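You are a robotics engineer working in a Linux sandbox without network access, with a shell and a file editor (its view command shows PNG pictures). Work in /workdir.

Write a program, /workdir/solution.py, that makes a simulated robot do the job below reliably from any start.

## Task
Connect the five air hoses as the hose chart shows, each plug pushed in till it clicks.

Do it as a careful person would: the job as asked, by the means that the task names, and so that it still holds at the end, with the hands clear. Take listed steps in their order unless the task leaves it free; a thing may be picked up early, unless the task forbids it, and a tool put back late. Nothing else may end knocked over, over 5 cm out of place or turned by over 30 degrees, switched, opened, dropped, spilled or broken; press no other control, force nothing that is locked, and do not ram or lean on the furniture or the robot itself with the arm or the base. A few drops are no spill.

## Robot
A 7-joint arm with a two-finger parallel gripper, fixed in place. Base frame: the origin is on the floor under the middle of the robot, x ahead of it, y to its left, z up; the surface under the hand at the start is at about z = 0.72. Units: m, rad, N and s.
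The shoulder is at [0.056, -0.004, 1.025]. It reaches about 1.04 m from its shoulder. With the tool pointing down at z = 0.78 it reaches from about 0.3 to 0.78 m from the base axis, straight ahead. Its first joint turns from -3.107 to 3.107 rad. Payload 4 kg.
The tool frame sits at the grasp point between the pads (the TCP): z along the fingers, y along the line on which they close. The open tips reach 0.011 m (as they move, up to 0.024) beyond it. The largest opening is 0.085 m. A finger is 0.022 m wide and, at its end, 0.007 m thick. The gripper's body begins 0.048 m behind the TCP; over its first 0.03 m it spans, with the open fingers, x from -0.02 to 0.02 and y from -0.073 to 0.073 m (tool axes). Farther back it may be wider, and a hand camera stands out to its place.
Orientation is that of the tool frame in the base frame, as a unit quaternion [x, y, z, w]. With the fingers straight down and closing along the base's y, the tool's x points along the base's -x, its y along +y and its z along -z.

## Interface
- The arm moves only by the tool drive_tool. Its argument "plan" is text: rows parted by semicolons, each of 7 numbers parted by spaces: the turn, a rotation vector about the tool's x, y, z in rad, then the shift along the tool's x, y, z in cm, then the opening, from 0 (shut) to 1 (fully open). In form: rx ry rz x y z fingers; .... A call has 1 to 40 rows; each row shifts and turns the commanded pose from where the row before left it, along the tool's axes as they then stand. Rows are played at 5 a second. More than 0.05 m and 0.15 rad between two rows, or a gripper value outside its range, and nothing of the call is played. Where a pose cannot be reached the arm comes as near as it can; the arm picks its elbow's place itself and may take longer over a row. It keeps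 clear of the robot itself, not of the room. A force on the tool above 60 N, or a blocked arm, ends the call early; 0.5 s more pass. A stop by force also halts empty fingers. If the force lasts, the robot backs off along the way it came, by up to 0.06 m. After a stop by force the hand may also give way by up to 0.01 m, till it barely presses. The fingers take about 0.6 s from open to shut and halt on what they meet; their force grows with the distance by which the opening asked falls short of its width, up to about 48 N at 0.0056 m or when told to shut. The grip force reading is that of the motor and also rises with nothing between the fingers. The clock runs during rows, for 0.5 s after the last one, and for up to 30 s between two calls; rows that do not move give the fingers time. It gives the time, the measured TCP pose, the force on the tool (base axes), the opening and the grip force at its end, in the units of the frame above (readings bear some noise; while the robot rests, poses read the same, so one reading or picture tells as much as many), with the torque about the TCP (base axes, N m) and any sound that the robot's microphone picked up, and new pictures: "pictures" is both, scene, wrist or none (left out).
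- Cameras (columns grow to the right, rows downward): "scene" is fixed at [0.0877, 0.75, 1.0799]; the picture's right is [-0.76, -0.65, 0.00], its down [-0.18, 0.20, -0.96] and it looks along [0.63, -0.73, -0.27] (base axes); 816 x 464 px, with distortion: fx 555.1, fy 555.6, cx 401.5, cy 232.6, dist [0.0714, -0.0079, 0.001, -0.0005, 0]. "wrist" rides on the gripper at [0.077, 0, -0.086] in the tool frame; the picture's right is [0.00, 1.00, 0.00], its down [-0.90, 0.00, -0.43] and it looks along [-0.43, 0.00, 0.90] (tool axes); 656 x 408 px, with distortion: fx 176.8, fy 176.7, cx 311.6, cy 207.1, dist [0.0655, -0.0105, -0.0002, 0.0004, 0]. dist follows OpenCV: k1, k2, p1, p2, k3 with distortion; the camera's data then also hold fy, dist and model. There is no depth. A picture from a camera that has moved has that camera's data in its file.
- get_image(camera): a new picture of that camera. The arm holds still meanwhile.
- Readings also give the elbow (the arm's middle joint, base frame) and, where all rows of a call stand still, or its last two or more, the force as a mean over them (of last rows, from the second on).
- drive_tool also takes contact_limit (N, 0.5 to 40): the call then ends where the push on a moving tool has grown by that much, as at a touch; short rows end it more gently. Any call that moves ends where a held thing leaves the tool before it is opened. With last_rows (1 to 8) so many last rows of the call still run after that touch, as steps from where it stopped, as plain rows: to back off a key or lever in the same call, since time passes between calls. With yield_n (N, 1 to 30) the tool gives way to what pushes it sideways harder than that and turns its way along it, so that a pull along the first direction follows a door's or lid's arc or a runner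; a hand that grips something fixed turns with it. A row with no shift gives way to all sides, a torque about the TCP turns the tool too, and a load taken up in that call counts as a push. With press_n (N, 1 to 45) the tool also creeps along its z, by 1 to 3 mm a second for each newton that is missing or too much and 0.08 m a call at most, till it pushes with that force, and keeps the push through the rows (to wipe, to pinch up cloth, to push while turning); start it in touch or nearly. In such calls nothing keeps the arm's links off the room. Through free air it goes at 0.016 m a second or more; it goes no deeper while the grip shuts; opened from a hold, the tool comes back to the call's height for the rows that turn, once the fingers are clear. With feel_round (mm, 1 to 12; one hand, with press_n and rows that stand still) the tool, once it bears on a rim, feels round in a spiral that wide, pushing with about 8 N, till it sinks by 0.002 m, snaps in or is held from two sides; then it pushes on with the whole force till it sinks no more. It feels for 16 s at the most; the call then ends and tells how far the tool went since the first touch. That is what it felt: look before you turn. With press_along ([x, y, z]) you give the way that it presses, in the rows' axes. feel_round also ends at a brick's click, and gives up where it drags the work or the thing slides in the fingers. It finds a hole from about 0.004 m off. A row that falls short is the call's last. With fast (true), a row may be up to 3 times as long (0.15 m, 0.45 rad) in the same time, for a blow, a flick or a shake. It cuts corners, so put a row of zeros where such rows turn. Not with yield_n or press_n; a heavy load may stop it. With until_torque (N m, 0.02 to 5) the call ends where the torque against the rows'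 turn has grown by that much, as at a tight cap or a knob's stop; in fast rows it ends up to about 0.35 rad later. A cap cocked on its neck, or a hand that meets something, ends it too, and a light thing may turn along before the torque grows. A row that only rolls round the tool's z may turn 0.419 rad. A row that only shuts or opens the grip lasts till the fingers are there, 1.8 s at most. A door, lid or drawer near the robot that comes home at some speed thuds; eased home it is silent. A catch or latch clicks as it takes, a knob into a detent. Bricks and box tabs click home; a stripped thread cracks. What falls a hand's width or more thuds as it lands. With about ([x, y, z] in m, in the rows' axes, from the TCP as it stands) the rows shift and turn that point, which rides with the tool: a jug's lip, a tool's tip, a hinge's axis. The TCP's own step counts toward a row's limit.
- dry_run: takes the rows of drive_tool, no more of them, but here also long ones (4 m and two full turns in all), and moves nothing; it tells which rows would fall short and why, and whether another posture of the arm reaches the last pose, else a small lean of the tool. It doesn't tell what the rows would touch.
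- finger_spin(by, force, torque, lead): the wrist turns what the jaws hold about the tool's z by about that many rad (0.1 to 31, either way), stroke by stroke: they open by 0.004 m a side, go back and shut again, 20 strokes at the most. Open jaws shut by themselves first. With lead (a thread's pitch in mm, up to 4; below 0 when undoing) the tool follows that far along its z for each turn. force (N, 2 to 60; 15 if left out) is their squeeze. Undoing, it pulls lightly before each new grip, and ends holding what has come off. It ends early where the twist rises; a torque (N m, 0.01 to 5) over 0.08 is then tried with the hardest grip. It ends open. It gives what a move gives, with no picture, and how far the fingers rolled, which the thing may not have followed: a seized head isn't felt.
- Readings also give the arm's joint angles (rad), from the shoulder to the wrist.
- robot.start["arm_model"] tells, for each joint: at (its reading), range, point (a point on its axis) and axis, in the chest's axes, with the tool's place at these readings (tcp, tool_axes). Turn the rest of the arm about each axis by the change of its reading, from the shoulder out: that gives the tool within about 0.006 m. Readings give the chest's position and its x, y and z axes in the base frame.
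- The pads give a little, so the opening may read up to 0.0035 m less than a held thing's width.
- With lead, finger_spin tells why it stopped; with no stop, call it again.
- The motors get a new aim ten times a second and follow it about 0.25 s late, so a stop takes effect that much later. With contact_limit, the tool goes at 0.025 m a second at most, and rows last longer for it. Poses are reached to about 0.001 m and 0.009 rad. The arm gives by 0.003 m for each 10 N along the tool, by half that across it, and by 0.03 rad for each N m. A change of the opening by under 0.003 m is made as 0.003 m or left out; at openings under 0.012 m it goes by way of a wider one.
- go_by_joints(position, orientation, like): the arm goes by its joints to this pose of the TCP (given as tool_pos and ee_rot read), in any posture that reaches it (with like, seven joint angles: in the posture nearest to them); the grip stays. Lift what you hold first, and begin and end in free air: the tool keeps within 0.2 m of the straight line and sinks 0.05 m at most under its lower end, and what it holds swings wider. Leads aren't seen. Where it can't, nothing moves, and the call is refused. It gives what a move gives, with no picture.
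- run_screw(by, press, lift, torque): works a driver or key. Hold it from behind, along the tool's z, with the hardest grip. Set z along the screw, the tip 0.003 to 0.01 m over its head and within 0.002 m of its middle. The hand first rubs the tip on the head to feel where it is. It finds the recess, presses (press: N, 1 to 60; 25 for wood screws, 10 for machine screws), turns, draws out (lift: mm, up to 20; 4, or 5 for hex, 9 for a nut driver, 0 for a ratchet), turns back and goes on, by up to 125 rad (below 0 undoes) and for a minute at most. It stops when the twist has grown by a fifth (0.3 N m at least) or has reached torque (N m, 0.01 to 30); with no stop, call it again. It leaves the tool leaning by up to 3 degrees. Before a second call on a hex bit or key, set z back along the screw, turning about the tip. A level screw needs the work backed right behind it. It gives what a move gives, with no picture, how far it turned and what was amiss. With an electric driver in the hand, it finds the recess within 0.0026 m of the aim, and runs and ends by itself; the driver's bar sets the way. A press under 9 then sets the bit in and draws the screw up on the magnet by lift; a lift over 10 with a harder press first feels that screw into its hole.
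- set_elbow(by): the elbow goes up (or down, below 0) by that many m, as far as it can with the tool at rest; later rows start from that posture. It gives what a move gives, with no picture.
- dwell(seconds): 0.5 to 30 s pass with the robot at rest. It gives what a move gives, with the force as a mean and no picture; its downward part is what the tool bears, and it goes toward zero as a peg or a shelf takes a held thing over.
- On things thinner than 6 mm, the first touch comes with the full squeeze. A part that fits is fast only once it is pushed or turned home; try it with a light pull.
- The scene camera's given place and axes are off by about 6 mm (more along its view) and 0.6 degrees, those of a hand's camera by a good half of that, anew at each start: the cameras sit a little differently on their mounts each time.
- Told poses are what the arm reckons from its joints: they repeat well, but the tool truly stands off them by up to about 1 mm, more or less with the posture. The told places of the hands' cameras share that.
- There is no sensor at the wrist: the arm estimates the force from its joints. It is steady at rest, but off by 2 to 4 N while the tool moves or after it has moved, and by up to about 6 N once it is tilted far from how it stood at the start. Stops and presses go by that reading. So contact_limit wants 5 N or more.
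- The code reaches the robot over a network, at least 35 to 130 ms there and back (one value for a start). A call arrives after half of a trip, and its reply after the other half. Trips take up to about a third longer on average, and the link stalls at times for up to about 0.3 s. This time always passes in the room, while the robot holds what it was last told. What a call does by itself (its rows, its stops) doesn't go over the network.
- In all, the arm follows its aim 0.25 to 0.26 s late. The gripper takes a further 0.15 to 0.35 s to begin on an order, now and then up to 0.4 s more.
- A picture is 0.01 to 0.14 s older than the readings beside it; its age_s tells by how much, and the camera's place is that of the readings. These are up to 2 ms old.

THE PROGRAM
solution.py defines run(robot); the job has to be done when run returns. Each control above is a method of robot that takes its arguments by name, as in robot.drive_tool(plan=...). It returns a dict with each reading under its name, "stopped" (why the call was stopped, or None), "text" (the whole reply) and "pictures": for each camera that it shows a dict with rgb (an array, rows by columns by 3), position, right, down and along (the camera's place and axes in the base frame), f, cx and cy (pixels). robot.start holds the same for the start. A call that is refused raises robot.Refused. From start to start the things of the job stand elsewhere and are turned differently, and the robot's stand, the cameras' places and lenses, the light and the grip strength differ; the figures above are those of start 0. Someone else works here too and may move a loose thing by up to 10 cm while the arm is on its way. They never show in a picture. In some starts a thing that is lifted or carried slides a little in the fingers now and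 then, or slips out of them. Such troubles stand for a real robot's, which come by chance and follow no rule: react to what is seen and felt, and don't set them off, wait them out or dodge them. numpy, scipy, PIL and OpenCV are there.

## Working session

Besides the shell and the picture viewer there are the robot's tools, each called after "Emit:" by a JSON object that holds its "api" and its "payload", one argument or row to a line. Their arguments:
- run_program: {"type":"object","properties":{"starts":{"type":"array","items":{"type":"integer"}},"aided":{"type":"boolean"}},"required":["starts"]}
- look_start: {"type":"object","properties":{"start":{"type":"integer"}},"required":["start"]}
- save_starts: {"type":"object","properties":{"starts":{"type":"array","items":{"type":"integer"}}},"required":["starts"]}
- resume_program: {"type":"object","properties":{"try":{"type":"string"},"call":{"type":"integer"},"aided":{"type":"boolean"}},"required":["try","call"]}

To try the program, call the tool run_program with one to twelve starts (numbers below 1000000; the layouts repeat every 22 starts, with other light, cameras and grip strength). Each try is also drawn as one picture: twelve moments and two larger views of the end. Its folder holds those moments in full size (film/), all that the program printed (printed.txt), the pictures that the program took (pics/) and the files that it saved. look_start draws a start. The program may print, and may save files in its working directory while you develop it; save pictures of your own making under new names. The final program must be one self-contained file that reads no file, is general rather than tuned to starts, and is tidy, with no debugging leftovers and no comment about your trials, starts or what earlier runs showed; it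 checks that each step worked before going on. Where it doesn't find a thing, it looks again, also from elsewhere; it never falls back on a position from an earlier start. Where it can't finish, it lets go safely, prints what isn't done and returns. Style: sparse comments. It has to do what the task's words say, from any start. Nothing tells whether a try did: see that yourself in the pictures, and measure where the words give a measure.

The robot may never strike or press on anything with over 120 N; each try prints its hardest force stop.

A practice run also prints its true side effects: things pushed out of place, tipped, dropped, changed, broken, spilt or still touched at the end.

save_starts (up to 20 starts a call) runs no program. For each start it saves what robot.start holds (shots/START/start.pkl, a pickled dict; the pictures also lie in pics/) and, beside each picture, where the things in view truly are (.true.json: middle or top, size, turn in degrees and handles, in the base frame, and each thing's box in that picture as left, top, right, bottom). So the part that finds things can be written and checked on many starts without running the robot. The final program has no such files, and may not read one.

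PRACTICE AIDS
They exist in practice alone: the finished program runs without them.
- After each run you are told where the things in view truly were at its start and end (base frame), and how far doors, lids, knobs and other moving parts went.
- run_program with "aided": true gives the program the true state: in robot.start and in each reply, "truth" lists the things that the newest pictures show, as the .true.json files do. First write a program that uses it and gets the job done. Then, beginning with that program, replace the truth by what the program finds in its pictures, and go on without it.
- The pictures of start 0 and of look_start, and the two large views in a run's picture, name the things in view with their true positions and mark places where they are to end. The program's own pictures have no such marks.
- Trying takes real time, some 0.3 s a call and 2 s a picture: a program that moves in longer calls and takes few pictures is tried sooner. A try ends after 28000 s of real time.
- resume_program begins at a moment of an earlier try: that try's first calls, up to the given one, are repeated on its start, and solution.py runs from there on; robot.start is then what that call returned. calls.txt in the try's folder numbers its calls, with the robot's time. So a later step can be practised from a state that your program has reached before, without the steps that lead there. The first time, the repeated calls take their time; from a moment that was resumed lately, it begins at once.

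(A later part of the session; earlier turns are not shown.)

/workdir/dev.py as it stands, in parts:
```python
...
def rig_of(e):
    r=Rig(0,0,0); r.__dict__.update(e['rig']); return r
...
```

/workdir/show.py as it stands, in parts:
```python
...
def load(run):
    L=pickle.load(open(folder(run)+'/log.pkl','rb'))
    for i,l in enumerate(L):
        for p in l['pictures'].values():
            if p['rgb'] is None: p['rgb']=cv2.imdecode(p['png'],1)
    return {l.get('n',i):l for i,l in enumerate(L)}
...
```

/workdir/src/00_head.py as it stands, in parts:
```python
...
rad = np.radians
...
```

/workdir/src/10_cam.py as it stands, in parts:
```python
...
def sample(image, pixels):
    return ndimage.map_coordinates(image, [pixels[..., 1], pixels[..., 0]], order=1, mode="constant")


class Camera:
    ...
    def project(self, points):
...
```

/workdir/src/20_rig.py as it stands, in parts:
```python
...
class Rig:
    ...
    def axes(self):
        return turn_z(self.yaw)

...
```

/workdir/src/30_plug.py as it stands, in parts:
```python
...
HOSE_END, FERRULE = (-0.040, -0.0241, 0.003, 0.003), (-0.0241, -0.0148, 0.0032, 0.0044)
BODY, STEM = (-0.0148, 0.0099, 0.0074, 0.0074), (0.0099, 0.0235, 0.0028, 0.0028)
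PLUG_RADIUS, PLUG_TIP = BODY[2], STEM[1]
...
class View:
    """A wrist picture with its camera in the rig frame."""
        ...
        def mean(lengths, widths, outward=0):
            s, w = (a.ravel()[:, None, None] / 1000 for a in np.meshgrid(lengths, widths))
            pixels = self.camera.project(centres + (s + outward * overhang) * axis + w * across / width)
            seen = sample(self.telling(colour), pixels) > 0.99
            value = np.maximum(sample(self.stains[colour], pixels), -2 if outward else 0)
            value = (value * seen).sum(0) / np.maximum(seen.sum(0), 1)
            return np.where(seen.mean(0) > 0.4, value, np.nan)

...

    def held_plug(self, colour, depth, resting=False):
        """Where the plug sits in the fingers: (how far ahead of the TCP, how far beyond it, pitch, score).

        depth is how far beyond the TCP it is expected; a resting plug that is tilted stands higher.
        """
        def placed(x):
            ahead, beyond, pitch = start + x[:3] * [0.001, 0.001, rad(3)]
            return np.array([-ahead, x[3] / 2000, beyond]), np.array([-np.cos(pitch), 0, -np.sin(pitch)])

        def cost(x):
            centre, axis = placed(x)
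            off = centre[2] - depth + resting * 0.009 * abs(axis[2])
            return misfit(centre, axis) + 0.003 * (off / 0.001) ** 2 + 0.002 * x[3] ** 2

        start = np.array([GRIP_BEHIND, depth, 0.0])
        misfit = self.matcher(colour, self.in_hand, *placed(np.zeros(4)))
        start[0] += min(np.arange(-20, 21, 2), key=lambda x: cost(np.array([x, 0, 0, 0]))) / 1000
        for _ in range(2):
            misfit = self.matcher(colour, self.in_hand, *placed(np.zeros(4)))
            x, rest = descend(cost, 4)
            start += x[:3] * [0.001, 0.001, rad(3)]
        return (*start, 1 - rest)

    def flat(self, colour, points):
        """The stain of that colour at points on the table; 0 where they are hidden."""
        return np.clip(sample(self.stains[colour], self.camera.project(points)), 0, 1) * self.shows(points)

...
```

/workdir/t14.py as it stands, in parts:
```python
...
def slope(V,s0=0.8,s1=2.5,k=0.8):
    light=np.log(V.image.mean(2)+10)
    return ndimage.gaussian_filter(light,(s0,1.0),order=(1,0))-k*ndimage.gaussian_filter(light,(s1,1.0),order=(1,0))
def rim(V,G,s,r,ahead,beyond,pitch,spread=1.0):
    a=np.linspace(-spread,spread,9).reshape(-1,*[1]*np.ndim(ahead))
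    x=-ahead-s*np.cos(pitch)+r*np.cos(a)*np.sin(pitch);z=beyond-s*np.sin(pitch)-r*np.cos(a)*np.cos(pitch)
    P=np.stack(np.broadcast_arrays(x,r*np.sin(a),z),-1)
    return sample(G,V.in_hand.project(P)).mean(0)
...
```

```bash
cd /workdir; cat src/20_rig.py; cat dbg.py; echo ------; cat dev.py; echo ------; cat t14.py; echo -----; cat mkblack.py; echo ----; cat t13.py; echo; echo ----; cat show.py; echo ---; cat resume.py; cat tr.sh
```

```text
def spot_rig(camera):
    """Finds the row of brass sleeves between the red and the blue cylinder: (score, x, y, yaw)."""
    hue = hues(white_balanced(camera.picture["rgb"]))
    cell = 0.003
    xs, ys = np.arange(-0.4, 1.1, cell), np.arange(-1.0, 1.0, cell)
    tops = camera.project(grid(xs, ys, TABLE_Z + 0.06))
    sleeves = camera.project(grid(xs, ys, TABLE_Z + 0.044))
    red = cv2.blur(np.clip(sample(hue["red"], tops) / 0.4, 0, 1), (9, 9))
    blue = cv2.blur(np.clip(sample(hue["blue"], tops) / 0.35, 0, 1), (9, 9))
    brass = cv2.GaussianBlur(np.clip(sample(hue["yellow"], sleeves) / 0.4, 0, 1), (0, 0), 1.2)
    seeds = np.argwhere(red > 0.5)[:4000] * cell + [xs[0], ys[0]]
    vs = np.array(list(PORTS.values()))
    best = (0.0, 0.0, 0.0, 0.0)
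    if not len(seeds):
        return best
    for yaw in rad(np.arange(-120, 120, 0.5)):
        u, v = unit(yaw)[:2], unit(yaw + PI / 2)[:2]
        origins = seeds - 0.05 * u - PORTS["SHUT"] * v

        def mean(image, depth, sides):
            points = origins[:, None] + depth * u + sides[:, None] * v
            return sample(image, ((points - [xs[0], ys[0]]) / cell)[..., ::-1]).mean(1)

        score = 3 * (mean(brass, 0.009, vs) - mean(brass, 0.009, (vs[1:] + vs[:-1]) / 2))
        score += 0.5 * (mean(red, 0.05, vs[:2]) + mean(blue, 0.05, vs[-2:]))
        score[origins @ u < 0] = 0
        k = score.argmax()
        if score[k] > best[0]:
            best = (float(score[k]), *origins[k], yaw)
    return best


def find_bore(camera, guess, reach):
    """Finds a port's dark bore in the plane of the mouths (camera in the rig frame): (point, match)."""
    cell, half = 0.0002, 30
    n = half + int(reach / cell)
    steps = np.arange(-n, n + 1) * cell
    dv, dz = np.meshgrid(steps, steps)
    pixels = camera.project(guess + np.stack([0 * dv, dv, dz], -1)).astype(np.float32)
    grey = camera.picture["rgb"].astype(np.float32).mean(2)
    patch = cv2.remap(np.log(grey + 25), pixels[..., 0], pixels[..., 1], cv2.INTER_CUBIC)
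    radius = np.hypot(*np.mgrid[-half:half + 1, -half:half + 1]) * cell
    disc = np.clip((radius - 0.0031) / 0.0012, 0, 1).astype(np.float32)
    match = cv2.matchTemplate(patch, disc, cv2.TM_CCOEFF_NORMED, mask=(radius < 0.006).astype(np.float32))
    match = np.nan_to_num(match, nan=0, posinf=0, neginf=0)
    _, quality, _, (a, b) = cv2.minMaxLoc(match)
    window = patch[b:b + 2 * half + 1, a:a + 2 * half + 1]
    if window[(radius > 0.0045) & (radius < 0.006)].mean() - window[radius < 0.0025].mean() < 0.15:
        quality = 0.0
    return guess + [0, steps[a + half], steps[b + half]], quality


class Rig:
    def __init__(self, x, y, yaw):
        self.origin, self.yaw = np.array([x, y, 0.0]), yaw
        self.table = TABLE_Z
        self.sides = dict(PORTS)
        self.mount = np.zeros(6)

    @property
    def axes(self):
        return turn_z(self.yaw)

    def port(self, name):
        return np.array([0.0, self.sides[name], self.table + PORT_HEIGHT])

    def camera(self, picture):
        return Camera.told(picture).remounted(self.mount).within(self.origin, self.axes)

    def fit(self, replies):
        """Fits the rig's place and the hand camera's mount to the bores seen. Gives how many fit."""
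        nominal = np.array(list(PORTS.values()))
        spread = np.r_[np.full(3, 0.003), np.full(3, 0.006), np.full(len(PORTS), 0.001)]
        state = np.r_[self.origin[:2], self.yaw, self.mount, np.zeros(len(PORTS))]
        pictures = [reply["pictures"]["wrist"] for reply in replies]

        def adopt(x):
            self.origin, self.yaw, self.mount = np.r_[x[:2], 0], x[2], x[3:9]
            self.sides = dict(zip(PORTS, nominal + x[9:]))

        def misfit(x):
            adopt(x)
            cameras = [self.camera(picture) for picture in pictures]
            errors = [cameras[k].project(self.port(name)) - pixel for k, name, pixel in seen]
            return np.r_[np.ravel(errors), 0.3 * x[3:] / spread]

        for reach in (0.012, 0.005, 0.002):
            seen = []
            for k, reply in enumerate(replies):
                camera, free = self.camera(pictures[k]), finger_free(reply, self.mount)
                for name in PORTS:
                    line = self.port(name) - camera.position
                    distance = np.linalg.norm(line)
                    around = self.port(name) + 0.006 * np.array([[0, 1, 0], [0, -1, 0], [0, 0, 1], [0, 0, -1]])
                    if distance < 0.26 and line[0] > 0.4 * distance and sample(free, camera.project(around)).min() > 0.9:
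                        point, quality = find_bore(camera, self.port(name), reach)
                        if quality > 0.75:
                            seen.append((k, name, camera.project(point)))
            if len(seen) < 10:
                return 0
            result = least_squares(misfit, state, loss="cauchy", f_scale=0.5, x_scale=0.001)
            state = result.x
            adopt(state)
        errors = np.linalg.norm(result.fun[:2 * len(seen)].reshape(-1, 2), axis=1)
        return int((errors < 0.8).sum())


import pickle, time
LOG = []
KNOWN = {'time', 'tool_pos', 'ee_rot', 'contact_force', 'ft_torque', 'gripper_width', 'grasp_force', 'joint angles', 'elbow', 'chest position', 'chest axes', 'pictures', 'text', 'stopped', 'truth', "joints allow a turn about the tool's z of", 'mean force'}
STATE = {}
TRACE = open('trace.txt', 'w')
def note(*a):
    print(*a, file=TRACE, flush=True)
    if 'MISHAP' in str(a[0]) or 'INSERT' in str(a[0]) and not a[-1]: print(LOG[-1]['n'], *[str(x)[:70] for x in a])
class Spy:
    def __init__(s, robot):
        s.r = robot; s.start = robot.start; s.Refused = robot.Refused; s.n = 0
    def __getattr__(s, name):
        def call(**kw):
            r = getattr(s.r, name)(**kw); s.n += 1
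            if name == 'dry_run':
                if 'would fall short' in r: note(s.n, 'dry', r['text'])
                return r
            arm = STATE.get('arm'); e = dict(r); e['n'] = s.n
            import inspect
            e['where'] = '/'.join(f.function for f in inspect.stack(0)[1:7][::-1] if f.function not in ('go', 'call', 'run', 'grip', 'move', 'look', 'connect_all', 'first_end', 'second_end', '<module>', 'main', '_run_code'))
            if arm: e['rig'] = dict(arm.rig.__dict__)
            if r['pictures']:
                e['pictures'] = {k: dict(p, rgb=None, png=cv2.imencode('.png', p['rgb'])[1]) for k, p in r['pictures'].items()}
            LOG.append(e)
            if arm and 'tool_pos' in r:
                p = (np.array(r['tool_pos']) - arm.rig.origin) @ arm.rig.axes
                a = Rotation.from_quat(r['ee_rot']).as_matrix(); y, pt, ro = np.degrees(Rotation.from_matrix(arm.rig.axes.T @ a * [-1, 1, -1]).as_euler('ZYX'))
                F = np.array(r['contact_force']) @ arm.rig.axes
                note(s.n, '%.0fs' % r['time'], e['where'], '[%.4f %.4f %.4f] %.0f %.0f %.0f' % (*p, y, -pt, ro), 'w%.1f' % (r['gripper_width'] * 1000), 'F[%.0f %.0f %.0f]' % tuple(F), 'q7 %.1f' % r['joint angles'][6], 'PIC' if r['pictures'] else '', *['%s: %s' % (k, str(v)[:60]) for k, v in r.items() if k not in KNOWN])
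            return r
        return call
_init = Arm.__init__
def _spy_init(self, robot):
    _init(self, robot); STATE['arm'] = self
Arm.__init__ = _spy_init
_run = run
def run(robot):
    try:
        _run(Spy(robot))
    finally:
        pickle.dump(LOG, open('log.pkl', 'wb'))

def _true(job):
    e = job.arm.reply; rig = job.rig
    loc = lambda c: (np.array(c) - rig.origin) @ rig.axes
    p = loc(e['tool_pos']); R = rig.axes.T @ Rotation.from_quat(e['ee_rot']).as_matrix()
    T = [t for t in e.get('truth') or [] if t['name'].endswith('hose plug') and np.linalg.norm(loc(t['centre']) - p - 0.018 * R[:, 2]) < 0.03]
    if not T: return None
    t = min(T, key=lambda t: np.linalg.norm(loc(t['centre']) - p - 0.018 * R[:, 2])); c = (loc(t['centre']) - p) @ R
    return -c[0], c[2], rad(t['tilt'] - 90) - job.arm.actual[4]
def TRUTH(job):
    t = _true(job)
    return 'T %.4f %.4f %.0f' % (t[0], t[1], np.degrees(t[2])) if t else ''
def TRUE_SEAT(job, seat):
    return list(_true(job) or seat)
------
import glob,pickle,json,sys
exec(''.join(open(f).read() for f in sorted(glob.glob('/workdir/src/[0-9]*.py'))))
from show import load,mont,save
def rig_of(e):
    r=Rig(0,0,0); r.__dict__.update(e['rig']); return r
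def truth_plugs(e,rig):
    T=e.get('truth') or []
    loc=lambda c:(np.array(c)-rig.origin)@rig.axes
    out=[]
    for t in T:
        if t['name'].endswith('hose plug'):
            col=t['name'].split()[0]
            ends=[loc(c) for q in T if q['name']==col+' air hose' for c in q['corners']]
            c=loc(t['centre']);h=rad(t['yaw']-90)-rig.yaw
            if ends:
                en=min(ends,key=lambda q:np.linalg.norm(q-c))
                if (c-en)@unit(h)<0:h+=PI
            out.append((col,c,wrap(h),t['tilt']))
    return out
def note(*a): pass
------
from dev import *
D=pickle.load(open('black.pkl','rb'))
RIMS=[(-0.0241,0.003,1),(-0.0148,0.0044,-1),(0.0099,0.0074,1),(0.0235,0.0028,0),(-0.0148,0.0074,0)]
def slope(V,s0=0.8,s1=2.5,k=0.8):
    light=np.log(V.image.mean(2)+10)
    return ndimage.gaussian_filter(light,(s0,1.0),order=(1,0))-k*ndimage.gaussian_filter(light,(s1,1.0),order=(1,0))
def rim(V,G,s,r,ahead,beyond,pitch,spread=1.0):
    a=np.linspace(-spread,spread,9).reshape(-1,*[1]*np.ndim(ahead))
    x=-ahead-s*np.cos(pitch)+r*np.cos(a)*np.sin(pitch);z=beyond-s*np.sin(pitch)-r*np.cos(a)*np.cos(pitch)
    P=np.stack(np.broadcast_arrays(x,r*np.sin(a),z),-1)
    return sample(G,V.in_hand.project(P)).mean(0)
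if __name__=='__main__':
  ds=np.arange(-0.004,0.0041,0.0004)
  R=np.zeros((len(D),len(RIMS),len(ds)))
  for i,(name,e,t,rest) in enumerate(D):
    V=View(e,rig_of(e));G=slope(V)
    for k,(s,r,sg) in enumerate(RIMS):
        R[i,k]=[rim(V,G,s+d,r,*t) for d in ds]
  np.set_printoptions(linewidth=200,suppress=True)
  print((ds*1000).round(1))
  for k in range(len(RIMS)):
    print(RIMS[k]);print((R[:,k].mean(0)*100).round(0).astype(int));print((np.abs(R[:,k]).mean(0)*100).round(0).astype(int))
    sg=RIMS[k][2];pk=(R[:,k]*sg if sg else np.abs(R[:,k]))
    print(' peak pos pct',np.percentile(ds[pk.argmax(1)]*1000,[5,25,50,75,95]).round(1),'height',np.percentile(pk.max(1)*100,[5,25,50,75,95]).round(0))
-----
# collects in-hand pictures of a colour with the truth
from dev import *
from t11 import inhand_truth
import os
col=sys.argv[1];D=[]
for f in sorted(glob.glob('runs/*/log.pkl')):
    r,s=f.split('/')[1].split('_start')
    if int(r)<10 or int(r) in (11,12): continue
    L=load(f'{r}.{s}')
    for n,e in L.items():
        if e['pictures'] and 0.0125<e['gripper_width']<0.0165 and e['grasp_force']>10 and e.get('truth') and not any(w in e['where'] for w in('lift','push')):
            rig=rig_of(e);t=inhand_truth(e,rig)
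            if t and t[0]==col and abs(t[4])<0.003:
                a=Rotation.from_quat(e['ee_rot']).as_matrix();pt=-Rotation.from_matrix(rig.axes.T@a*[-1,1,-1]).as_euler('ZYX')[1]
                e=dict(e,truth=None);e['pictures']['wrist'].pop('png')
                D.append((f'{int(r)}.{s}:{n}',e,(t[1],t[2],rad(t[3]-90)-pt),e['tool_pos'][2]<0.755))
pickle.dump(D,open(f'{col}.pkl','wb'));print(len(D))
----
from dev import *
D=pickle.load(open('black.pkl','rb'))
out=[];seen=set()
for name,e,t,rest in D:
    key=(name.split(':')[0],e['where'],round(t[0],3))
    if key in seen or name.startswith('10.0') and len(out)>4: continue
    seen.add(key)
    V=View(e,rig_of(e))
    im=V.image[185:305,282:342];im=np.clip(im/np.percentile(im,97)*230,0,255).astype(np.uint8)
    im=cv2.resize(im,None,fx=2,fy=2,interpolation=cv2.INTER_CUBIC);cv2.putText(im,name,(2,10),0,0.4,(255,255,0),1);out.append(im)
print(len(out));save('v/a.png',mont(out[:52],13))

----
import sys,glob
import numpy as np, cv2, pickle
def save(n,im): cv2.imwrite(n,np.ascontiguousarray(im[...,::-1]))
def mont(a,n):
    h=max(i.shape[0] for i in a);w=max(i.shape[1] for i in a)
    a=[np.pad(i,((0,h-i.shape[0]),(0,w-i.shape[1]),(0,0))) for i in a]
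    while len(a)%n: a.append(a[0]*0)
    return np.vstack([np.hstack(a[k:k+n]) for k in range(0,len(a),n)])
def folder(run):
    r,_,s=str(run).partition('.')
    return glob.glob(f'/workdir/runs/{int(r):03d}_start{s or "*"}')[0]
def load(run):
    L=pickle.load(open(folder(run)+'/log.pkl','rb'))
    for i,l in enumerate(L):
        for p in l['pictures'].values():
            if p['rgb'] is None: p['rgb']=cv2.imdecode(p['png'],1)
    return {l.get('n',i):l for i,l in enumerate(L)}
if __name__=='__main__':
    L=load(sys.argv[1])
    n=int(sys.argv[2]);out=[]
    for s in sys.argv[3:]:
        if '.' in s: L=load(s); continue
        im=L[int(s[1:])]['pictures']['scene' if s[0]=='s' else 'wrist']['rgb'].copy()
        if s[0]=='z': im=cv2.resize(im[170:320,232:392],None,fx=2.5,fy=2.5,interpolation=cv2.INTER_CUBIC)
        elif s[0]=='h': im=cv2.resize(im[:340],None,fx=0.7,fy=0.7,interpolation=cv2.INTER_AREA)
        elif s[0]=='c': im=im[:340,80:540].copy()
        else: im=cv2.resize(im,(656,int(656*im.shape[0]/im.shape[1])),interpolation=cv2.INTER_AREA)
        im=(255*(im/255)**0.75).astype(np.uint8)
        cv2.putText(im,s,(5,20),0,0.7,(255,255,0),2);out.append(im)
    save('v/a.png',mont(out,n))
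---
# usage: python3 resume.py RUN CALL body.py  -> solution.py that sets up Job with the logged rig and runs body(job)
import sys,glob,numpy as np
from show import load
L=load(sys.argv[1]);n=int(sys.argv[2])
while n not in L: n-=1
r=L[n]['rig']
src=''.join(open(f).read() for f in sorted(glob.glob('src/[0-9]*.py')))
src+='\n'+open(sys.argv[3]).read()+f'''

def run(robot):
    job = Job(robot)
    rig = Rig({r['origin'][0]}, {r['origin'][1]}, {r['yaw']})
    rig.table = {r['table']}; rig.mount = np.array({r['mount'].tolist()}); rig.sides = { {k:float(v) for k,v in r['sides'].items()} }
    job.arm.rig = rig
    if job.arm.reply["grasp_force"] > 10: job.arm.opening = 0.0
    body(job)
'''+open('dbg.py').read()
open('solution.py','w').write(src)
#!/bin/bash
# tr.sh run.start from to
r=${1%.*}; s=${1#*.}
awk -v a=$2 -v b=$3 '/^[0-9]/{n=$1} n>=a && n<=b' /workdir/runs/$(printf %03d $r)_start$s/trace.txt | cut -c1-${4:-130} | sed 's/insert\///; s/ PIC/ P/; s/ q7 / q/; s/-0 /0 /g'
```

```bash
cd /workdir; cat t11.py; ls runs | head -80; nproc; free -g
```

```text
# in-hand fits against truth for given runs
from dev import *
def inhand_truth(e,rig,col=None):
    p=(np.array(e['tool_pos'])-rig.origin)@rig.axes
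    R=rig.axes.T@Rotation.from_quat(e['ee_rot']).as_matrix()
    T=[t for t in truth_plugs(e,rig) if np.linalg.norm(t[1]-p)<0.05]
    if not T: return None
    t=min(T,key=lambda t:np.linalg.norm(t[1]-p-R[:,2]*0.018))
    c=(t[1]-p)@R
    return t[0],-c[0],c[2],t[3],c[1]
if __name__=='__main__':
  out=[]
  L=load(sys.argv[1])
  for n in map(int,sys.argv[2:]):
    e=L[n];rig=rig_of(e);V=View(e,rig)
    print(n,e['where'],[round(x,4) if not isinstance(x,str) else x for x in inhand_truth(e,rig) or []])
    im=cv2.resize(np.clip(V.image[150:320,232:392]*1.5,0,255).astype(np.uint8),None,fx=2,fy=2,interpolation=cv2.INTER_CUBIC);cv2.putText(im,str(n),(5,20),0,0.7,(255,255,0),2);out.append(im)
  save('v/a.png',mont(out,4))
003_start2
004_start2
005_start2
006_start2
007_start10
008_start14
009_start0
009_start1
009_start10
009_start11
009_start13
009_start17
009_start20
009_start21
009_start3
009_start5
009_start6
009_start8
010_start0
010_start14
011_start0
012_start0
013_start1
013_start10
013_start13
013_start17
013_start20
013_start6
2
               total        used        free      shared  buff/cache   available
Mem:               3           0           3           0           0           3
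Swap:              0           0           0
```

```bash
cd /workdir; python3 t13.py
```

```text
40
```

View /workdir/v/a.png

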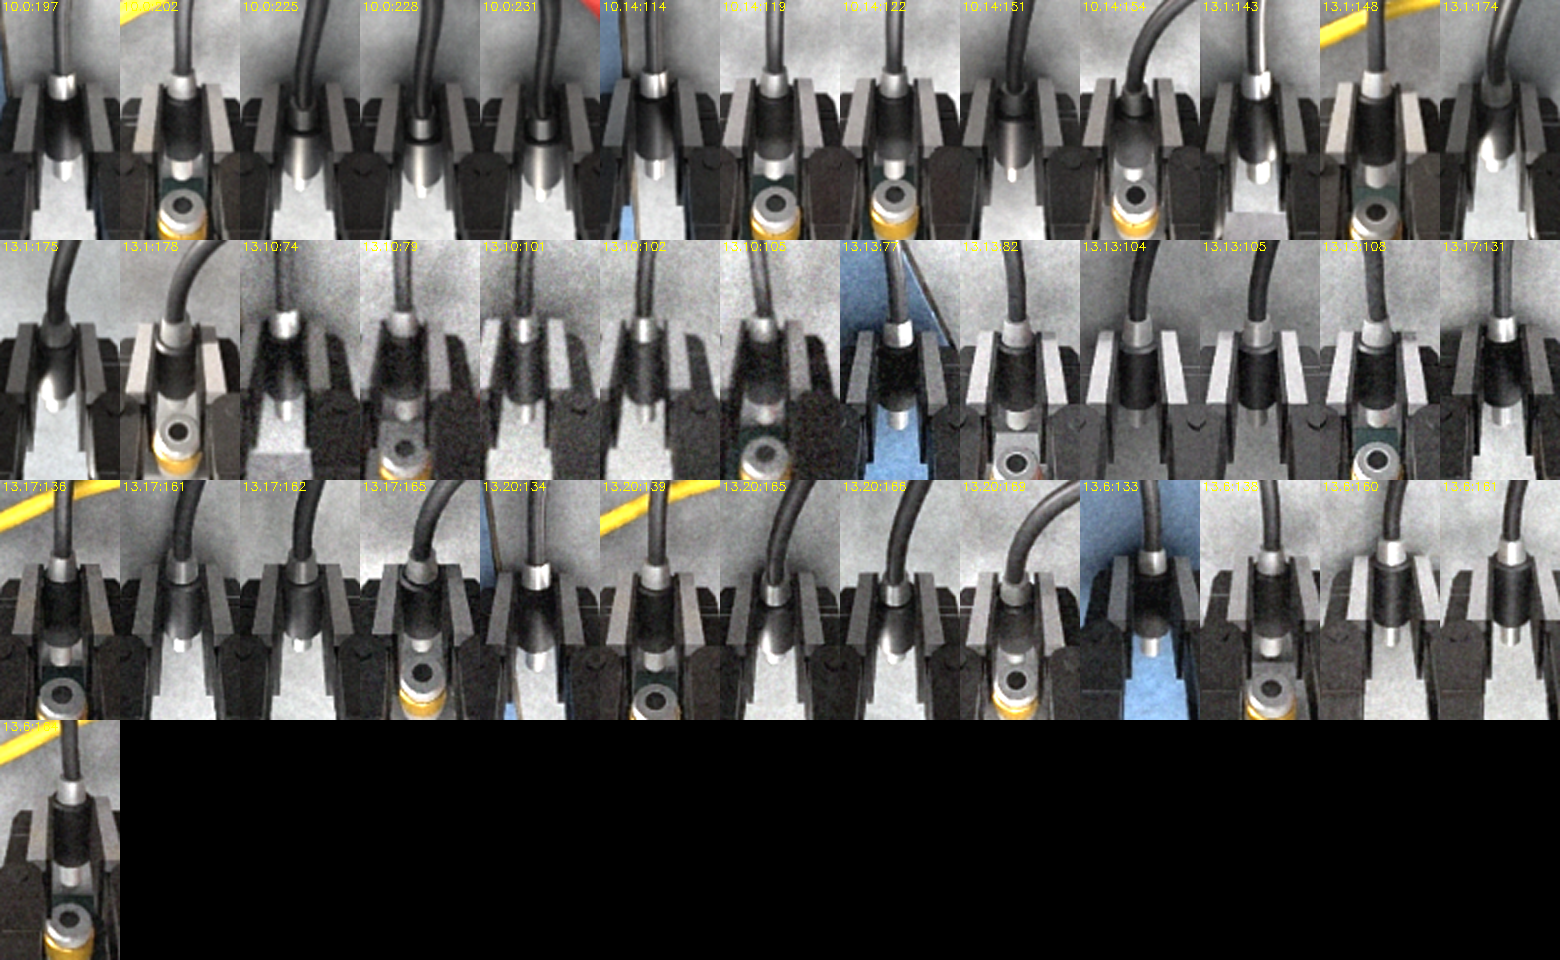

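```bash
cd /workdir; cat > t15.py <<'EOF'
from dev import *
from t14 import slope,rim
import os
D=pickle.load(open('black.pkl','rb'))
VS=[View(e,rig_of(e)) for _,e,_,_ in D]
def est(V,G,depth,resting,RIMS,tau,wp,ps=0):
    ahead,beyond,pitch=np.meshgrid(np.arange(-0.012,0.026,0.0004),depth+np.arange(-0.005,0.0021,0.0005),rad(np.arange(-26,27,1.0)),indexing='ij')
    sc=0
    for s,r,sg,w in RIMS:
        g=rim(V,G,s,r,ahead,beyond,pitch)
        g=g*sg if sg else np.abs(g)
        sc=sc+w*np.tanh(g/tau)
    off=beyond-depth+resting*0.009*np.abs(np.sin(pitch))
    tot=sc-wp*(off/0.001)**2-ps*(pitch/rad(15))**2
    k=np.unravel_index(tot.argmax(),tot.shape)
    return ahead[k],beyond[k],pitch[k],sc[k]
def tip(a,b,p): return b-0.0235*np.sin(p)
if __name__=='__main__':
  RIMS=[(-0.0233,0.003,1,1),(-0.0146,0.0044,-1,1),(0.0101,0.0074,1,1),(0.0243,0.0028,0,0.5)]
  E=[]
  for (name,e,t,rest),V in zip(D,VS):
    rig=rig_of(e)
    if rest:
        R=Rotation.from_quat(e['ee_rot']).as_matrix();depth=(rig.table+PLUG_RADIUS-e['tool_pos'][2])/R[2,2]
    else: depth=t[1]
    r=est(V,slope(V),depth,rest,RIMS,0.1,0.1)
    E.append([(r[0]-t[0])*1000,(r[1]-t[1])*1000,np.degrees(r[2]-t[2]),(tip(*r[:3])-tip(*t))*1000])
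    print(name,int(rest),'T %.1f %.1f %.0f'%(t[0]*1000,t[1]*1000,np.degrees(t[2])),'d %.1f'%(depth*1000),'err',np.round(E[-1],1),'%.2f'%r[3])
  print(np.percentile(np.abs(E),[50,90,100],axis=0).round(1))
EOF
python3 t15.py
```

```text
10.0:197 1 T 7.4 20.6 -0 d 19.8 err [-0.6 -0.8  0.2 -0.9] 3.03
10.0:202 0 T 5.8 20.5 -1 d 20.5 err [ 1.8 -0.   1.7 -0.7] 3.26
10.0:225 1 T 11.3 14.4 -14 d 16.7 err [ 0.3 -0.3 -0.3 -0.2] 2.61
10.0:228 1 T 15.0 14.6 -13 d 16.9 err [ 1.   0.3 -0.3  0.4] 2.92
10.0:231 1 T 16.4 15.8 -11 d 17.1 err [ 1.2 -0.2 -0.3 -0.1] 2.85
10.0:234 1 T 18.6 16.5 -12 d 17.8 err [ 0.6 -0.7 -0.3 -0.6] 2.79
10.0:237 1 T 19.4 16.5 -12 d 17.8 err [ 1.  -0.8 -1.2 -0.3] 2.46
10.0:240 0 T 19.1 16.5 -12 d 16.5 err [ 2.9  0.5  4.  -1.1] 2.54
10.0:243 0 T 17.9 15.1 -7 d 15.1 err [ 2.5 -0.   2.1 -0.9] 2.89
10.0:246 0 T 18.1 15.2 -7 d 15.2 err [ 1.9 -0.   0.8 -0.3] 2.49
10.0:249 0 T 18.1 15.2 -7 d 15.2 err [ 2.3 -0.   1.7 -0.7] 2.51
10.0:252 0 T 18.8 14.6 -5 d 14.6 err [ 0.8 -0.   0.3 -0.1] 2.69
10.0:255 0 T 18.4 14.2 -3 d 14.2 err [ 1.6 -0.   1.7 -0.7] 3.00
10.0:258 0 T 18.3 14.6 -2 d 14.6 err [ 1.7 -0.   0.4 -0.2] 2.61
10.0:274 1 T -12.5 17.8 -5 d 17.9 err [ 0.5  0.1  0.7 -0.2] 3.03
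10.0:277 1 T -12.4 17.9 -3 d 18.0 err [ 0.4  0.6  1.6 -0.1] 3.06
10.0:280 1 T -13.9 17.9 -2 d 18.0 err [1.9 2.1 4.8 0.1] 2.63
10.0:283 1 T -14.9 19.4 0 d 18.5 err [ 39.3  -3.9  19.6 -11.8] 1.26
10.14:114 1 T 8.3 19.4 -0 d 18.6 err [-1.1 -0.8 -0.9 -0.5] 2.94
10.14:119 0 T 7.8 18.6 0 d 18.6 err [-0.6 -0.  -0.3  0.1] 3.28
10.14:122 0 T 7.2 18.8 -0 d 18.8 err [ 0.  -0.  -0.9  0.4] 3.05
10.14:125 0 T 7.1 18.7 -0 d 18.7 err [ 0.1 -0.   0.1 -0.1] 3.31
10.14:151 1 T 10.7 17.7 -10 d 18.9 err [ 0.1 -0.4  0.3 -0.5] 2.47
10.14:154 0 T 10.9 18.1 -10 d 18.1 err [ 0.3 -0.   1.1 -0.5] 2.76
10.14:155 0 T 11.0 17.8 -11 d 17.8 err [  8.2  -0.   31.7 -12.8] 3.16
10.14:156 0 T 11.3 17.7 -11 d 17.7 err [-0.5 -0.   0.7 -0.3] 2.92
10.14:159 0 T 10.6 18.2 -10 d 18.2 err [ 0.6 -0.  -0.1  0.1] 2.88
10.14:160 0 T 10.9 17.9 -11 d 17.9 err [ 0.3 -0.   1.6 -0.6] 2.87
10.14:163 0 T 11.3 16.3 -11 d 16.3 err [-0.9 -0.   0.8 -0.3] 2.86
13.1:143 1 T 5.2 17.9 1 d 17.5 err [ 0.8 -0.4  0.1 -0.5] 2.92
13.1:148 0 T 6.0 16.5 5 d 16.5 err [-0.4 -0.   0.  -0. ] 3.22
13.1:149 0 T 6.0 16.2 5 d 16.2 err [-0.4 -0.  -0.   0. ] 3.19
13.1:174 1 T 3.3 15.2 -13 d 17.8 err [ 0.3  0.6 -0.8  0.9] 2.38
13.1:175 0 T 3.2 15.4 -13 d 15.4 err [0.8 0.5 0.3 0.4] 2.50
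13.1:178 0 T 3.5 15.2 -14 d 15.2 err [-0.3 -0.   1.2 -0.5] 2.61
13.10:74 1 T 5.5 18.4 -0 d 17.8 err [ 0.5 -0.6 -0.9 -0.3] 2.72
13.10:79 0 T 6.4 17.5 -0 d 17.5 err [-0.8 -0.  -0.9  0.4] 2.94
13.10:101 1 T 8.0 18.0 -1 d 18.5 err [0.4 0.5 0.5 0.3] 2.68
13.10:102 0 T 8.7 18.9 0 d 18.9 err [ 0.1 -0.  -1.3  0.5] 2.78
13.10:105 0 T 9.1 18.2 0 d 18.2 err [-0.7 -0.  -0.1  0. ] 3.04
13.13:77 1 T 5.6 17.9 -0 d 18.3 err [-0.   0.4 -1.   0.8] 3.06
13.13:82 0 T 6.1 18.3 -0 d 18.3 err [-0.1 -0.   3.1 -1.3] 3.18
13.13:104 1 T 5.3 17.6 -2 d 18.0 err [-0.5  0.4  1.3 -0.2] 2.77
13.13:105 0 T 4.9 17.3 -2 d 17.3 err [-0.9 -0.   0.3 -0.1] 2.81
13.13:108 0 T 5.1 17.6 -2 d 17.6 err [-0.7 -0.   1.1 -0.4] 3.23
13.17:131 1 T 6.0 18.8 0 d 18.0 err [ 0.8 -0.8 -1.1 -0.4] 3.06
13.17:136 0 T 7.3 18.2 -0 d 18.2 err [-0.1 -0.   1.  -0.4] 3.37
13.17:161 1 T 1.9 16.4 -12 d 17.6 err [ 0.5 -0.8  0.2 -0.9] 3.03
13.17:162 0 T 2.4 15.4 -12 d 15.4 err [-0.4 -0.   0.2 -0.1] 2.87
13.17:165 0 T 2.2 15.9 -12 d 15.9 err [ 0.2 -0.   0.3 -0.1] 3.20
13.20:134 1 T 5.5 18.5 -0 d 17.9 err [ 0.1 -0.6 -0.8 -0.3] 3.07
13.20:139 0 T 5.5 18.1 -0 d 18.1 err [ 0.1 -0.   0.1 -0. ] 3.33
13.20:165 1 T 5.8 15.9 -16 d 18.3 err [ 0.2 -0.1 -0.3  0. ] 2.99
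13.20:166 0 T 5.7 15.9 -15 d 15.9 err [ 0.3 -0.  -0.9  0.4] 2.87
13.20:169 0 T 6.2 16.2 -15 d 16.2 err [-0.2 -0.   0.1 -0. ] 2.94
13.6:133 1 T 6.8 17.1 0 d 17.4 err [-0.4  0.3  0.   0.3] 2.96
13.6:138 0 T 7.1 17.5 -0 d 17.5 err [-0.3 -0.   1.1 -0.5] 3.27
13.6:160 1 T 3.8 18.9 -1 d 19.1 err [-0.6  0.3 -0.   0.3] 3.07
13.6:161 0 T 3.7 18.8 -1 d 18.8 err [-0.9 -0.  -1.   0.4] 3.02
13.6:164 0 T 3.3 18.8 -1 d 18.8 err [-0.5 -0.  -1.   0.4] 3.34
[[ 0.5  0.   0.8  0.4]
 [ 1.9  0.8  1.8  0.9]
 [39.3  3.9 31.7 12.8]]
```

```bash
cd /workdir; for c in red yellow green blue; do python3 mkblack.py $c; done; cat > t16.py <<'EOF'
from dev import *
from t14 import rim
from t15 import est,tip
import time
def slope(light,s0=0.8,s1=2.5,k=0.8):
    return ndimage.gaussian_filter(light,(s0,1.0),order=(1,0))-k*ndimage.gaussian_filter(light,(s1,1.0),order=(1,0))
for col in sys.argv[1:]:
  D=pickle.load(open(col+'.pkl','rb'))
  RIMS=[(-0.0236,0.003,1,1),(-0.0148,0.0044,-1,1),(0.0099,0.0074,1,1)]
  E=[];F=[];S=[];S2=[]
  for (name,e,t,rest) in D:
    rig=rig_of(e);V=View(e,rig)
    if rest:
        R=Rotation.from_quat(e['ee_rot']).as_matrix();depth=(rig.table+PLUG_RADIUS-e['tool_pos'][2])/R[2,2]
    else: depth=t[1]
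    r=est(V,slope(-np.minimum(V.stains[col],1)),depth,rest,RIMS,0.15,0.1)
    q=V.held_plug(col,depth,rest)
    f=lambda r:[(r[0]-t[0])*1000,(r[1]-t[1])*1000,np.degrees(r[2]-t[2]),(tip(*r[:3])-tip(*t))*1000]
    E.append(f(r));F.append(f(q));S.append(r[3]);S2.append(q[3])
    if abs(E[-1][3])>1.5 or abs(F[-1][3])>1.5 or abs(E[-1][0])>2.5: print(name,int(rest),'T %.1f %.1f %.0f'%(t[0]*1000,t[1]*1000,np.degrees(t[2])),'d %.1f'%(depth*1000),'edge',np.round(E[-1],1),'%.2f'%r[3],'region',np.round(F[-1],1),'%.2f'%q[3])
  print(col,len(D),'edge  ',np.median(E,0).round(1),np.percentile(np.abs(E),[50,90,100],axis=0).round(1).tolist(),np.percentile(S,[0,10,50]).round(2))
  print(col,len(D),'region',np.median(F,0).round(1),np.percentile(np.abs(F),[50,90,100],axis=0).round(1).tolist())
EOF
python3 t16.py red yellow green blue
```

```text
58
60
34
46
10.0:153 1 T -14.3 17.8 0 d 18.0 edge [ 2.3  1.7 10.9 -2.8] 2.06 region [-0.  -0.3  2.5 -1.4] 0.78
10.0:156 1 T -15.5 17.4 1 d 17.6 edge [ 41.1  -2.8  18.1 -10.1] 0.88 region [ 0.9 -0.6  7.7 -3.8] 0.69
10.0:159 0 T -16.0 18.2 2 d 18.2 edge [ 4.   1.  24.4 -8.6] 2.41 region [ 1.4 -0.5  6.6 -3.2] 0.94
10.0:160 0 T -16.8 17.8 2 d 17.8 edge [ 4.8  1.5 23.4 -7.8] 2.41 region [ 2.1 -0.1  4.7 -2. ] 0.95
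10.0:163 0 T -16.4 18.3 1 d 18.3 edge [ 4.4  1.  23.8 -8.5] 2.47 region [ 1.8 -0.5  4.2 -2.3] 0.95
10.0:166 0 T -16.6 17.9 1 d 17.9 edge [ 4.6  1.5 22.6 -7.5] 2.44 region [ 1.4 -0.7  2.8 -1.9] 0.95
10.0:169 0 T -16.0 18.1 1 d 18.1 edge [ 4.   1.  24.8 -8.8] 2.43 region [ 1.6 -0.2  5.8 -2.6] 0.95
10.0:172 0 T -16.6 18.2 1 d 18.2 edge [ 4.6  1.  24.6 -8.7] 2.42 region [ 2.3  0.1  6.1 -2.5] 0.95
10.0:175 0 T -17.0 18.0 1 d 18.0 edge [ 5.   1.  25.3 -9. ] 2.37 region [ 2.6  0.1  6.6 -2.6] 0.95
10.0:178 0 T -16.3 18.2 1 d 18.2 edge [ 4.3  1.  25.  -8.9] 2.42 region [ 1.6 -0.3  4.6 -2.2] 0.95
10.14:90 1 T 23.3 17.3 1 d 17.5 edge [ 0.7 -0.4  1.1 -0.8] 1.90 region [ 1.3  1.2 -1.   1.6] 0.47
13.10:56 0 T 11.6 18.6 -1 d 18.6 edge [ 1.6 -0.   4.5 -1.9] 2.04 region [ 1.4 -0.3  5.  -2.3] 0.89
13.10:57 0 T 11.3 17.8 -1 d 17.8 edge [ 1.1 -0.   3.9 -1.6] 2.15 region [ 1.2  0.2  3.6 -1.3] 0.91
13.6:81 0 T 5.6 17.7 1 d 17.7 edge [ 1.6 -0.   3.8 -1.6] 2.49 region [ 1.6  0.   3.3 -1.3] 0.97
red 58 edge   [ 0.6 -0.   1.9 -1. ] [[0.7, 0.4, 1.9, 1.0], [4.3, 1.0, 23.5, 8.5], [41.1, 2.8, 25.3, 10.1]] [0.88 2.12 2.4 ]
red 58 region [ 0.7  0.2  1.6 -0.4] [[0.7, 0.4, 1.6, 0.5], [1.9, 0.9, 4.8, 2.3], [2.6, 1.5, 7.7, 3.8]]
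10.0:88 1 T 21.5 20.2 0 d 19.5 edge [ 0.9 -0.8  1.8 -1.5] 1.60 region [ 1.1  0.6 -0.6  0.8] 0.35
10.0:94 0 T 10.6 20.2 0 d 20.2 edge [ 2.2 -0.   4.  -1.6] 2.33 region [ 1.7 -0.4  2.5 -1.4] 0.86
13.10:122 1 T 1.1 23.5 30 d 23.4 edge [-2.3 -4.1 -4.1 -2.6] 2.12 region [-2.2 -5.4  7.  -7.8] 0.98
13.10:166 0 T 10.8 18.9 1 d 18.9 edge [ 0.8 -0.   5.2 -2.1] 1.97 region [ 1.2  0.4  4.5 -1.5] 0.86
13.13:124 1 T 1.1 26.3 42 d 26.4 edge [ -4.7  -3.8 -16.2   1.6] 1.37 region [ -2.8  -3.  -11.7   0.9] 0.49
13.13:168 0 T 9.5 17.9 -0 d 17.9 edge [ 0.9 -0.   4.1 -1.7] 2.26 region [ 0.7 -0.   3.  -1.3] 0.85
13.17:113 0 T 8.9 18.1 0 d 18.1 edge [ 1.1 -0.   3.9 -1.6] 2.23 region [ 1.   0.2  2.5 -0.8] 0.89
yellow 60 edge   [ 0.6 -0.   1.  -0.7] [[0.8, 0.0, 1.3, 0.7], [1.9, 0.8, 3.9, 1.5], [4.7, 4.1, 16.2, 2.6]] [1.37 1.93 2.22]
yellow 60 region [ 0.9  0.1  0.8 -0.3] [[0.9, 0.3, 1.0, 0.5], [2.1, 0.6, 2.8, 0.9], [2.8, 5.4, 11.7, 7.8]]
10.0:369 1 T 6.6 21.8 20 d 23.3 edge [-2.2 -2.   1.9 -2.7] 2.61 region [-1.9 -1.7  2.4 -2.6] 0.99
10.14:298 1 T 15.5 18.9 -1 d 18.1 edge [ 0.5 -0.8  2.1 -1.7] 2.43 region [ 0.5 -0.9  1.6 -1.6] 0.87
green 34 edge   [ 0.3 -0.   1.1 -0.5] [[0.5, 0.2, 1.3, 0.6], [1.5, 0.8, 2.8, 1.2], [2.2, 2.0, 3.5, 2.7]] [2.18 2.29 2.44]
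green 34 region [ 0.7  0.3  1.  -0. ] [[0.8, 0.5, 1.2, 0.4], [1.8, 0.9, 2.5, 0.9], [2.8, 1.7, 3.1, 2.6]]
10.0:343 1 T -7.8 18.5 -1 d 17.7 edge [-0.2 -0.8  1.8 -1.6] 2.55 region [-0.4 -0.9 -0.8 -0.6] 0.95
10.14:235 1 T -16.9 16.4 -2 d 16.6 edge [ 40.1  -3.8  28.  -14.9] 0.80 region [ -4.2  -9.4  94.  -33.7] 0.49
blue 46 edge   [ 0.2 -0.   1.1 -0.5] [[0.5, 0.2, 1.1, 0.5], [1.2, 0.8, 2.6, 1.3], [40.1, 3.8, 28.0, 14.9]] [0.8  2.26 2.44]
blue 46 region [ 0.5  0.4  0.3 -0.1] [[0.7, 0.5, 0.8, 0.4], [1.5, 0.8, 2.7, 0.8], [4.2, 9.4, 94.0, 33.7]]
```

```bash
cd /workdir; python3 - <<'EOF'
import re
s=open('src/30_plug.py').read()
a=s.index('    def held_plug(');b=s.index('    def flat(')
new='''    def held_plug(self, colour, expected, resting=False):
        """Fits the rims of the plug between the fingers: (how far ahead of the TCP, how far beyond it, pitch, score).

        One picture can't tell depth, so that is kept near the expected one; a resting plug stands higher if tilted.
        """
        metal = np.log(self.image.mean(2) + 10) if colour == "black" else -0.6 * np.minimum(self.stains[colour], 1)
        slope = (ndimage.gaussian_filter(metal, (0.8, 1), order=(1, 0))
                 - 0.8 * ndimage.gaussian_filter(metal, (2.5, 1), order=(1, 0)))
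        ahead, beyond, pitch = np.meshgrid(np.arange(-0.02, 0.028, 0.0004), expected[1] + np.arange(-0.005, 0.0021, 0.0005),
                                           expected[2] + rad(np.arange(-30, 30.1, 1.5)), indexing="ij")

        def rim(along, radius):
            arc = np.linspace(-1, 1, 7).reshape(-1, 1, 1, 1)
            up = radius * np.cos(arc)
            points = np.broadcast_arrays(up * np.sin(pitch) - along * np.cos(pitch) - ahead, radius * np.sin(arc),
                                         beyond - along * np.sin(pitch) - up * np.cos(pitch))
            return np.tanh(sample(slope, self.in_hand.project(np.stack(points, -1))).mean(0) / 0.1)

        score = rim(FERRULE[0] + 0.0007, FERRULE[2]) - rim(FERRULE[1] + 0.0002, FERRULE[3]) + rim(BODY[1] + 0.0004, BODY[3])
        if colour == "black":
            score += 0.5 * np.abs(rim(STEM[1] + 0.0008, STEM[3])) - 0.4
        sunk = beyond - expected[1] + resting * 0.009 * np.abs(np.sin(pitch))
        doubt = 0.1 * (sunk / 0.001) ** 2 + (0.05 if resting else 0.3) * ((pitch - expected[2]) / rad(15)) ** 2
        best = np.unravel_index((score - doubt).argmax(), score.shape)
        return ahead[best], beyond[best], pitch[best], score[best]

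'''
open('src/30_plug.py','w').write(s[:a]+new+s[b:])
EOF
cat > t17.py <<'EOF'
from dev import *
import time
def tip(a,b,p): return b-0.0235*np.sin(p)
for col in sys.argv[1:]:
  D=pickle.load(open(col+'.pkl','rb'))
  E=[];S=[];t0=time.time()
  for (name,e,t,rest) in D:
    rig=rig_of(e);V=View(e,rig)
    R=Rotation.from_quat(e['ee_rot']).as_matrix()
    if rest:
        ex=[0,(rig.table+PLUG_RADIUS-e['tool_pos'][2])/R[2,2],Rotation.from_matrix(rig.axes.T@R*[-1,1,-1]).as_euler('ZYX')[1]]
    else: ex=[0,t[1],t[2]+rad(3)]
    r=V.held_plug(col,ex,rest)
    f=lambda r:[(r[0]-t[0])*1000,(r[1]-t[1])*1000,np.degrees(r[2]-t[2]),(tip(*r[:3])-tip(*t))*1000]
    E.append(f(r));S.append(r[3])
    if abs(E[-1][3])>1.5 or abs(E[-1][0])>2.5 or r[3]<1.9: print(name,int(rest),'T %.1f %.1f %.0f'%(t[0]*1000,t[1]*1000,np.degrees(t[2])),'d %.1f'%(ex[1]*1000),'edge',np.round(E[-1],1),'%.2f'%r[3])
  print(col,len(D),'edge  ',np.median(E,0).round(1),np.percentile(np.abs(E),[50,90,100],axis=0).round(1).tolist(),np.percentile(S,[0,10,50]).round(2),(time.time()-t0)/len(D))
EOF
python3 t17.py black red yellow green blue
```

```text
10.0:240 0 T 19.1 16.5 -12 d 16.5 edge [ 2.5 -0.   3.  -1.2] 2.05
10.0:243 0 T 17.9 15.1 -7 d 15.1 edge [ 2.9  0.5  3.  -0.7] 2.45
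10.0:283 1 T -14.9 19.4 0 d 18.5 edge [-0.7 -0.9  0.  -0.9] 1.79
black 60 edge   [ 0.1 -0.   0.  -0. ] [[0.6, 0.0, 0.5, 0.3], [1.7, 0.8, 1.5, 0.7], [2.9, 1.3, 3.0, 1.2]] [1.79 2.05 2.48] 0.36579956610997516
10.0:156 1 T -15.5 17.4 1 d 17.6 edge [ 0.3 -0.3  3.5 -1.7] 1.94
10.0:159 0 T -16.0 18.2 2 d 18.2 edge [ 1.6 -0.   7.5 -3.1] 2.26
10.0:160 0 T -16.8 17.8 2 d 17.8 edge [ 2.  -0.   6.  -2.5] 2.28
10.0:163 0 T -16.4 18.3 1 d 18.3 edge [ 2.  -0.   7.5 -3.1] 2.30
10.0:166 0 T -16.6 17.9 1 d 17.9 edge [ 1.8 -0.   6.  -2.5] 2.26
10.0:169 0 T -16.0 18.1 1 d 18.1 edge [ 1.6 -0.   7.5 -3.1] 2.31
10.0:172 0 T -16.6 18.2 1 d 18.2 edge [ 2.2 -0.   7.5 -3.1] 2.31
10.0:175 0 T -17.0 18.0 1 d 18.0 edge [ 2.2 -0.   6.  -2.5] 2.29
10.0:178 0 T -16.3 18.2 1 d 18.2 edge [ 1.5 -0.   6.  -2.5] 2.33
10.14:90 1 T 23.3 17.3 1 d 17.5 edge [ 0.7 -0.4  2.  -1.2] 1.72
13.10:56 0 T 11.6 18.6 -1 d 18.6 edge [ 1.2 -0.   4.5 -1.8] 1.91
red 58 edge   [ 0.2 -0.   1.5 -0.6] [[0.5, 0.1, 1.5, 0.6], [1.6, 0.6, 6.0, 2.5], [2.2, 1.3, 7.5, 3.1]] [1.72 2.04 2.28] 0.2818249957314853
10.0:88 1 T 21.5 20.2 0 d 19.5 edge [ 0.1 -1.3  1.5 -1.9] 1.42
10.0:91 1 T 11.4 20.1 0 d 19.3 edge [-0.6 -0.8  0.  -0.8] 1.66
13.1:117 1 T 15.6 17.7 0 d 17.4 edge [ 0.4 -0.4  0.  -0.4] 1.78
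13.1:120 1 T 7.1 18.0 0 d 17.6 edge [ 0.5 -0.4  0.  -0.4] 1.75
13.1:121 0 T 6.6 17.8 0 d 17.8 edge [1.4 0.5 0.  0.5] 1.84
13.1:124 0 T 7.1 17.5 -0 d 17.5 edge [ 0.9 -0.   3.  -1.2] 1.86
13.1:125 0 T 7.3 18.0 -0 d 18.0 edge [ 1.1 -0.   3.  -1.2] 1.89
13.10:122 1 T 1.1 23.5 30 d 23.4 edge [-2.7 -5.1  3.  -6.1] 2.02
13.10:162 1 T 11.0 19.3 1 d 18.8 edge [-0.6 -0.5  1.5 -1.2] 1.89
13.10:166 0 T 10.8 18.9 1 d 18.9 edge [ 0.4 -0.   4.5 -1.8] 1.85
13.13:124 1 T 1.1 26.3 42 d 26.4 edge [-5.1 -4.8 -7.5 -2.4] 1.40
13.13:161 1 T 20.1 18.5 -0 d 17.9 edge [ 0.7 -0.6  0.  -0.6] 1.74
13.20:54 1 T 22.0 18.5 0 d 17.9 edge [ 0.4 -0.6  0.  -0.6] 1.60
13.6:58 0 T 10.4 18.4 -0 d 18.4 edge [ 0.8 -0.   3.  -1.2] 1.89
yellow 60 edge   [ 0.4 -0.   1.5 -0.6] [[0.6, 0.4, 1.5, 0.6], [1.6, 0.8, 3.0, 1.2], [5.1, 5.1, 7.5, 6.1]] [1.4  1.78 2.11] 0.28108535607655843
10.0:369 1 T 6.6 21.8 20 d 23.3 edge [-2.6 -2.   3.  -3.1] 2.49
green 34 edge   [ 0.1 -0.   1.5 -0.6] [[0.5, 0.4, 1.5, 0.6], [1.6, 0.8, 3.0, 1.1], [2.6, 2.0, 3.0, 3.1]] [2.08 2.18 2.32] 0.2703119306003346
10.14:235 1 T -16.9 16.4 -2 d 16.6 edge [-0.7 -0.3  6.5 -3. ] 0.91
13.13:213 1 T 22.8 17.3 -1 d 17.7 edge [ 0.4  0.3  2.5 -0.7] 1.72
13.17:210 1 T 22.5 17.4 -1 d 17.6 edge [ 0.7  0.2  1.  -0.2] 1.85
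blue 46 edge   [-0.1 -0.   1.2 -0.6] [[0.5, 0.3, 1.5, 0.6], [0.9, 0.8, 3.0, 1.2], [1.7, 1.3, 6.5, 3.0]] [0.91 2.15 2.32] 0.2895478476648745
```

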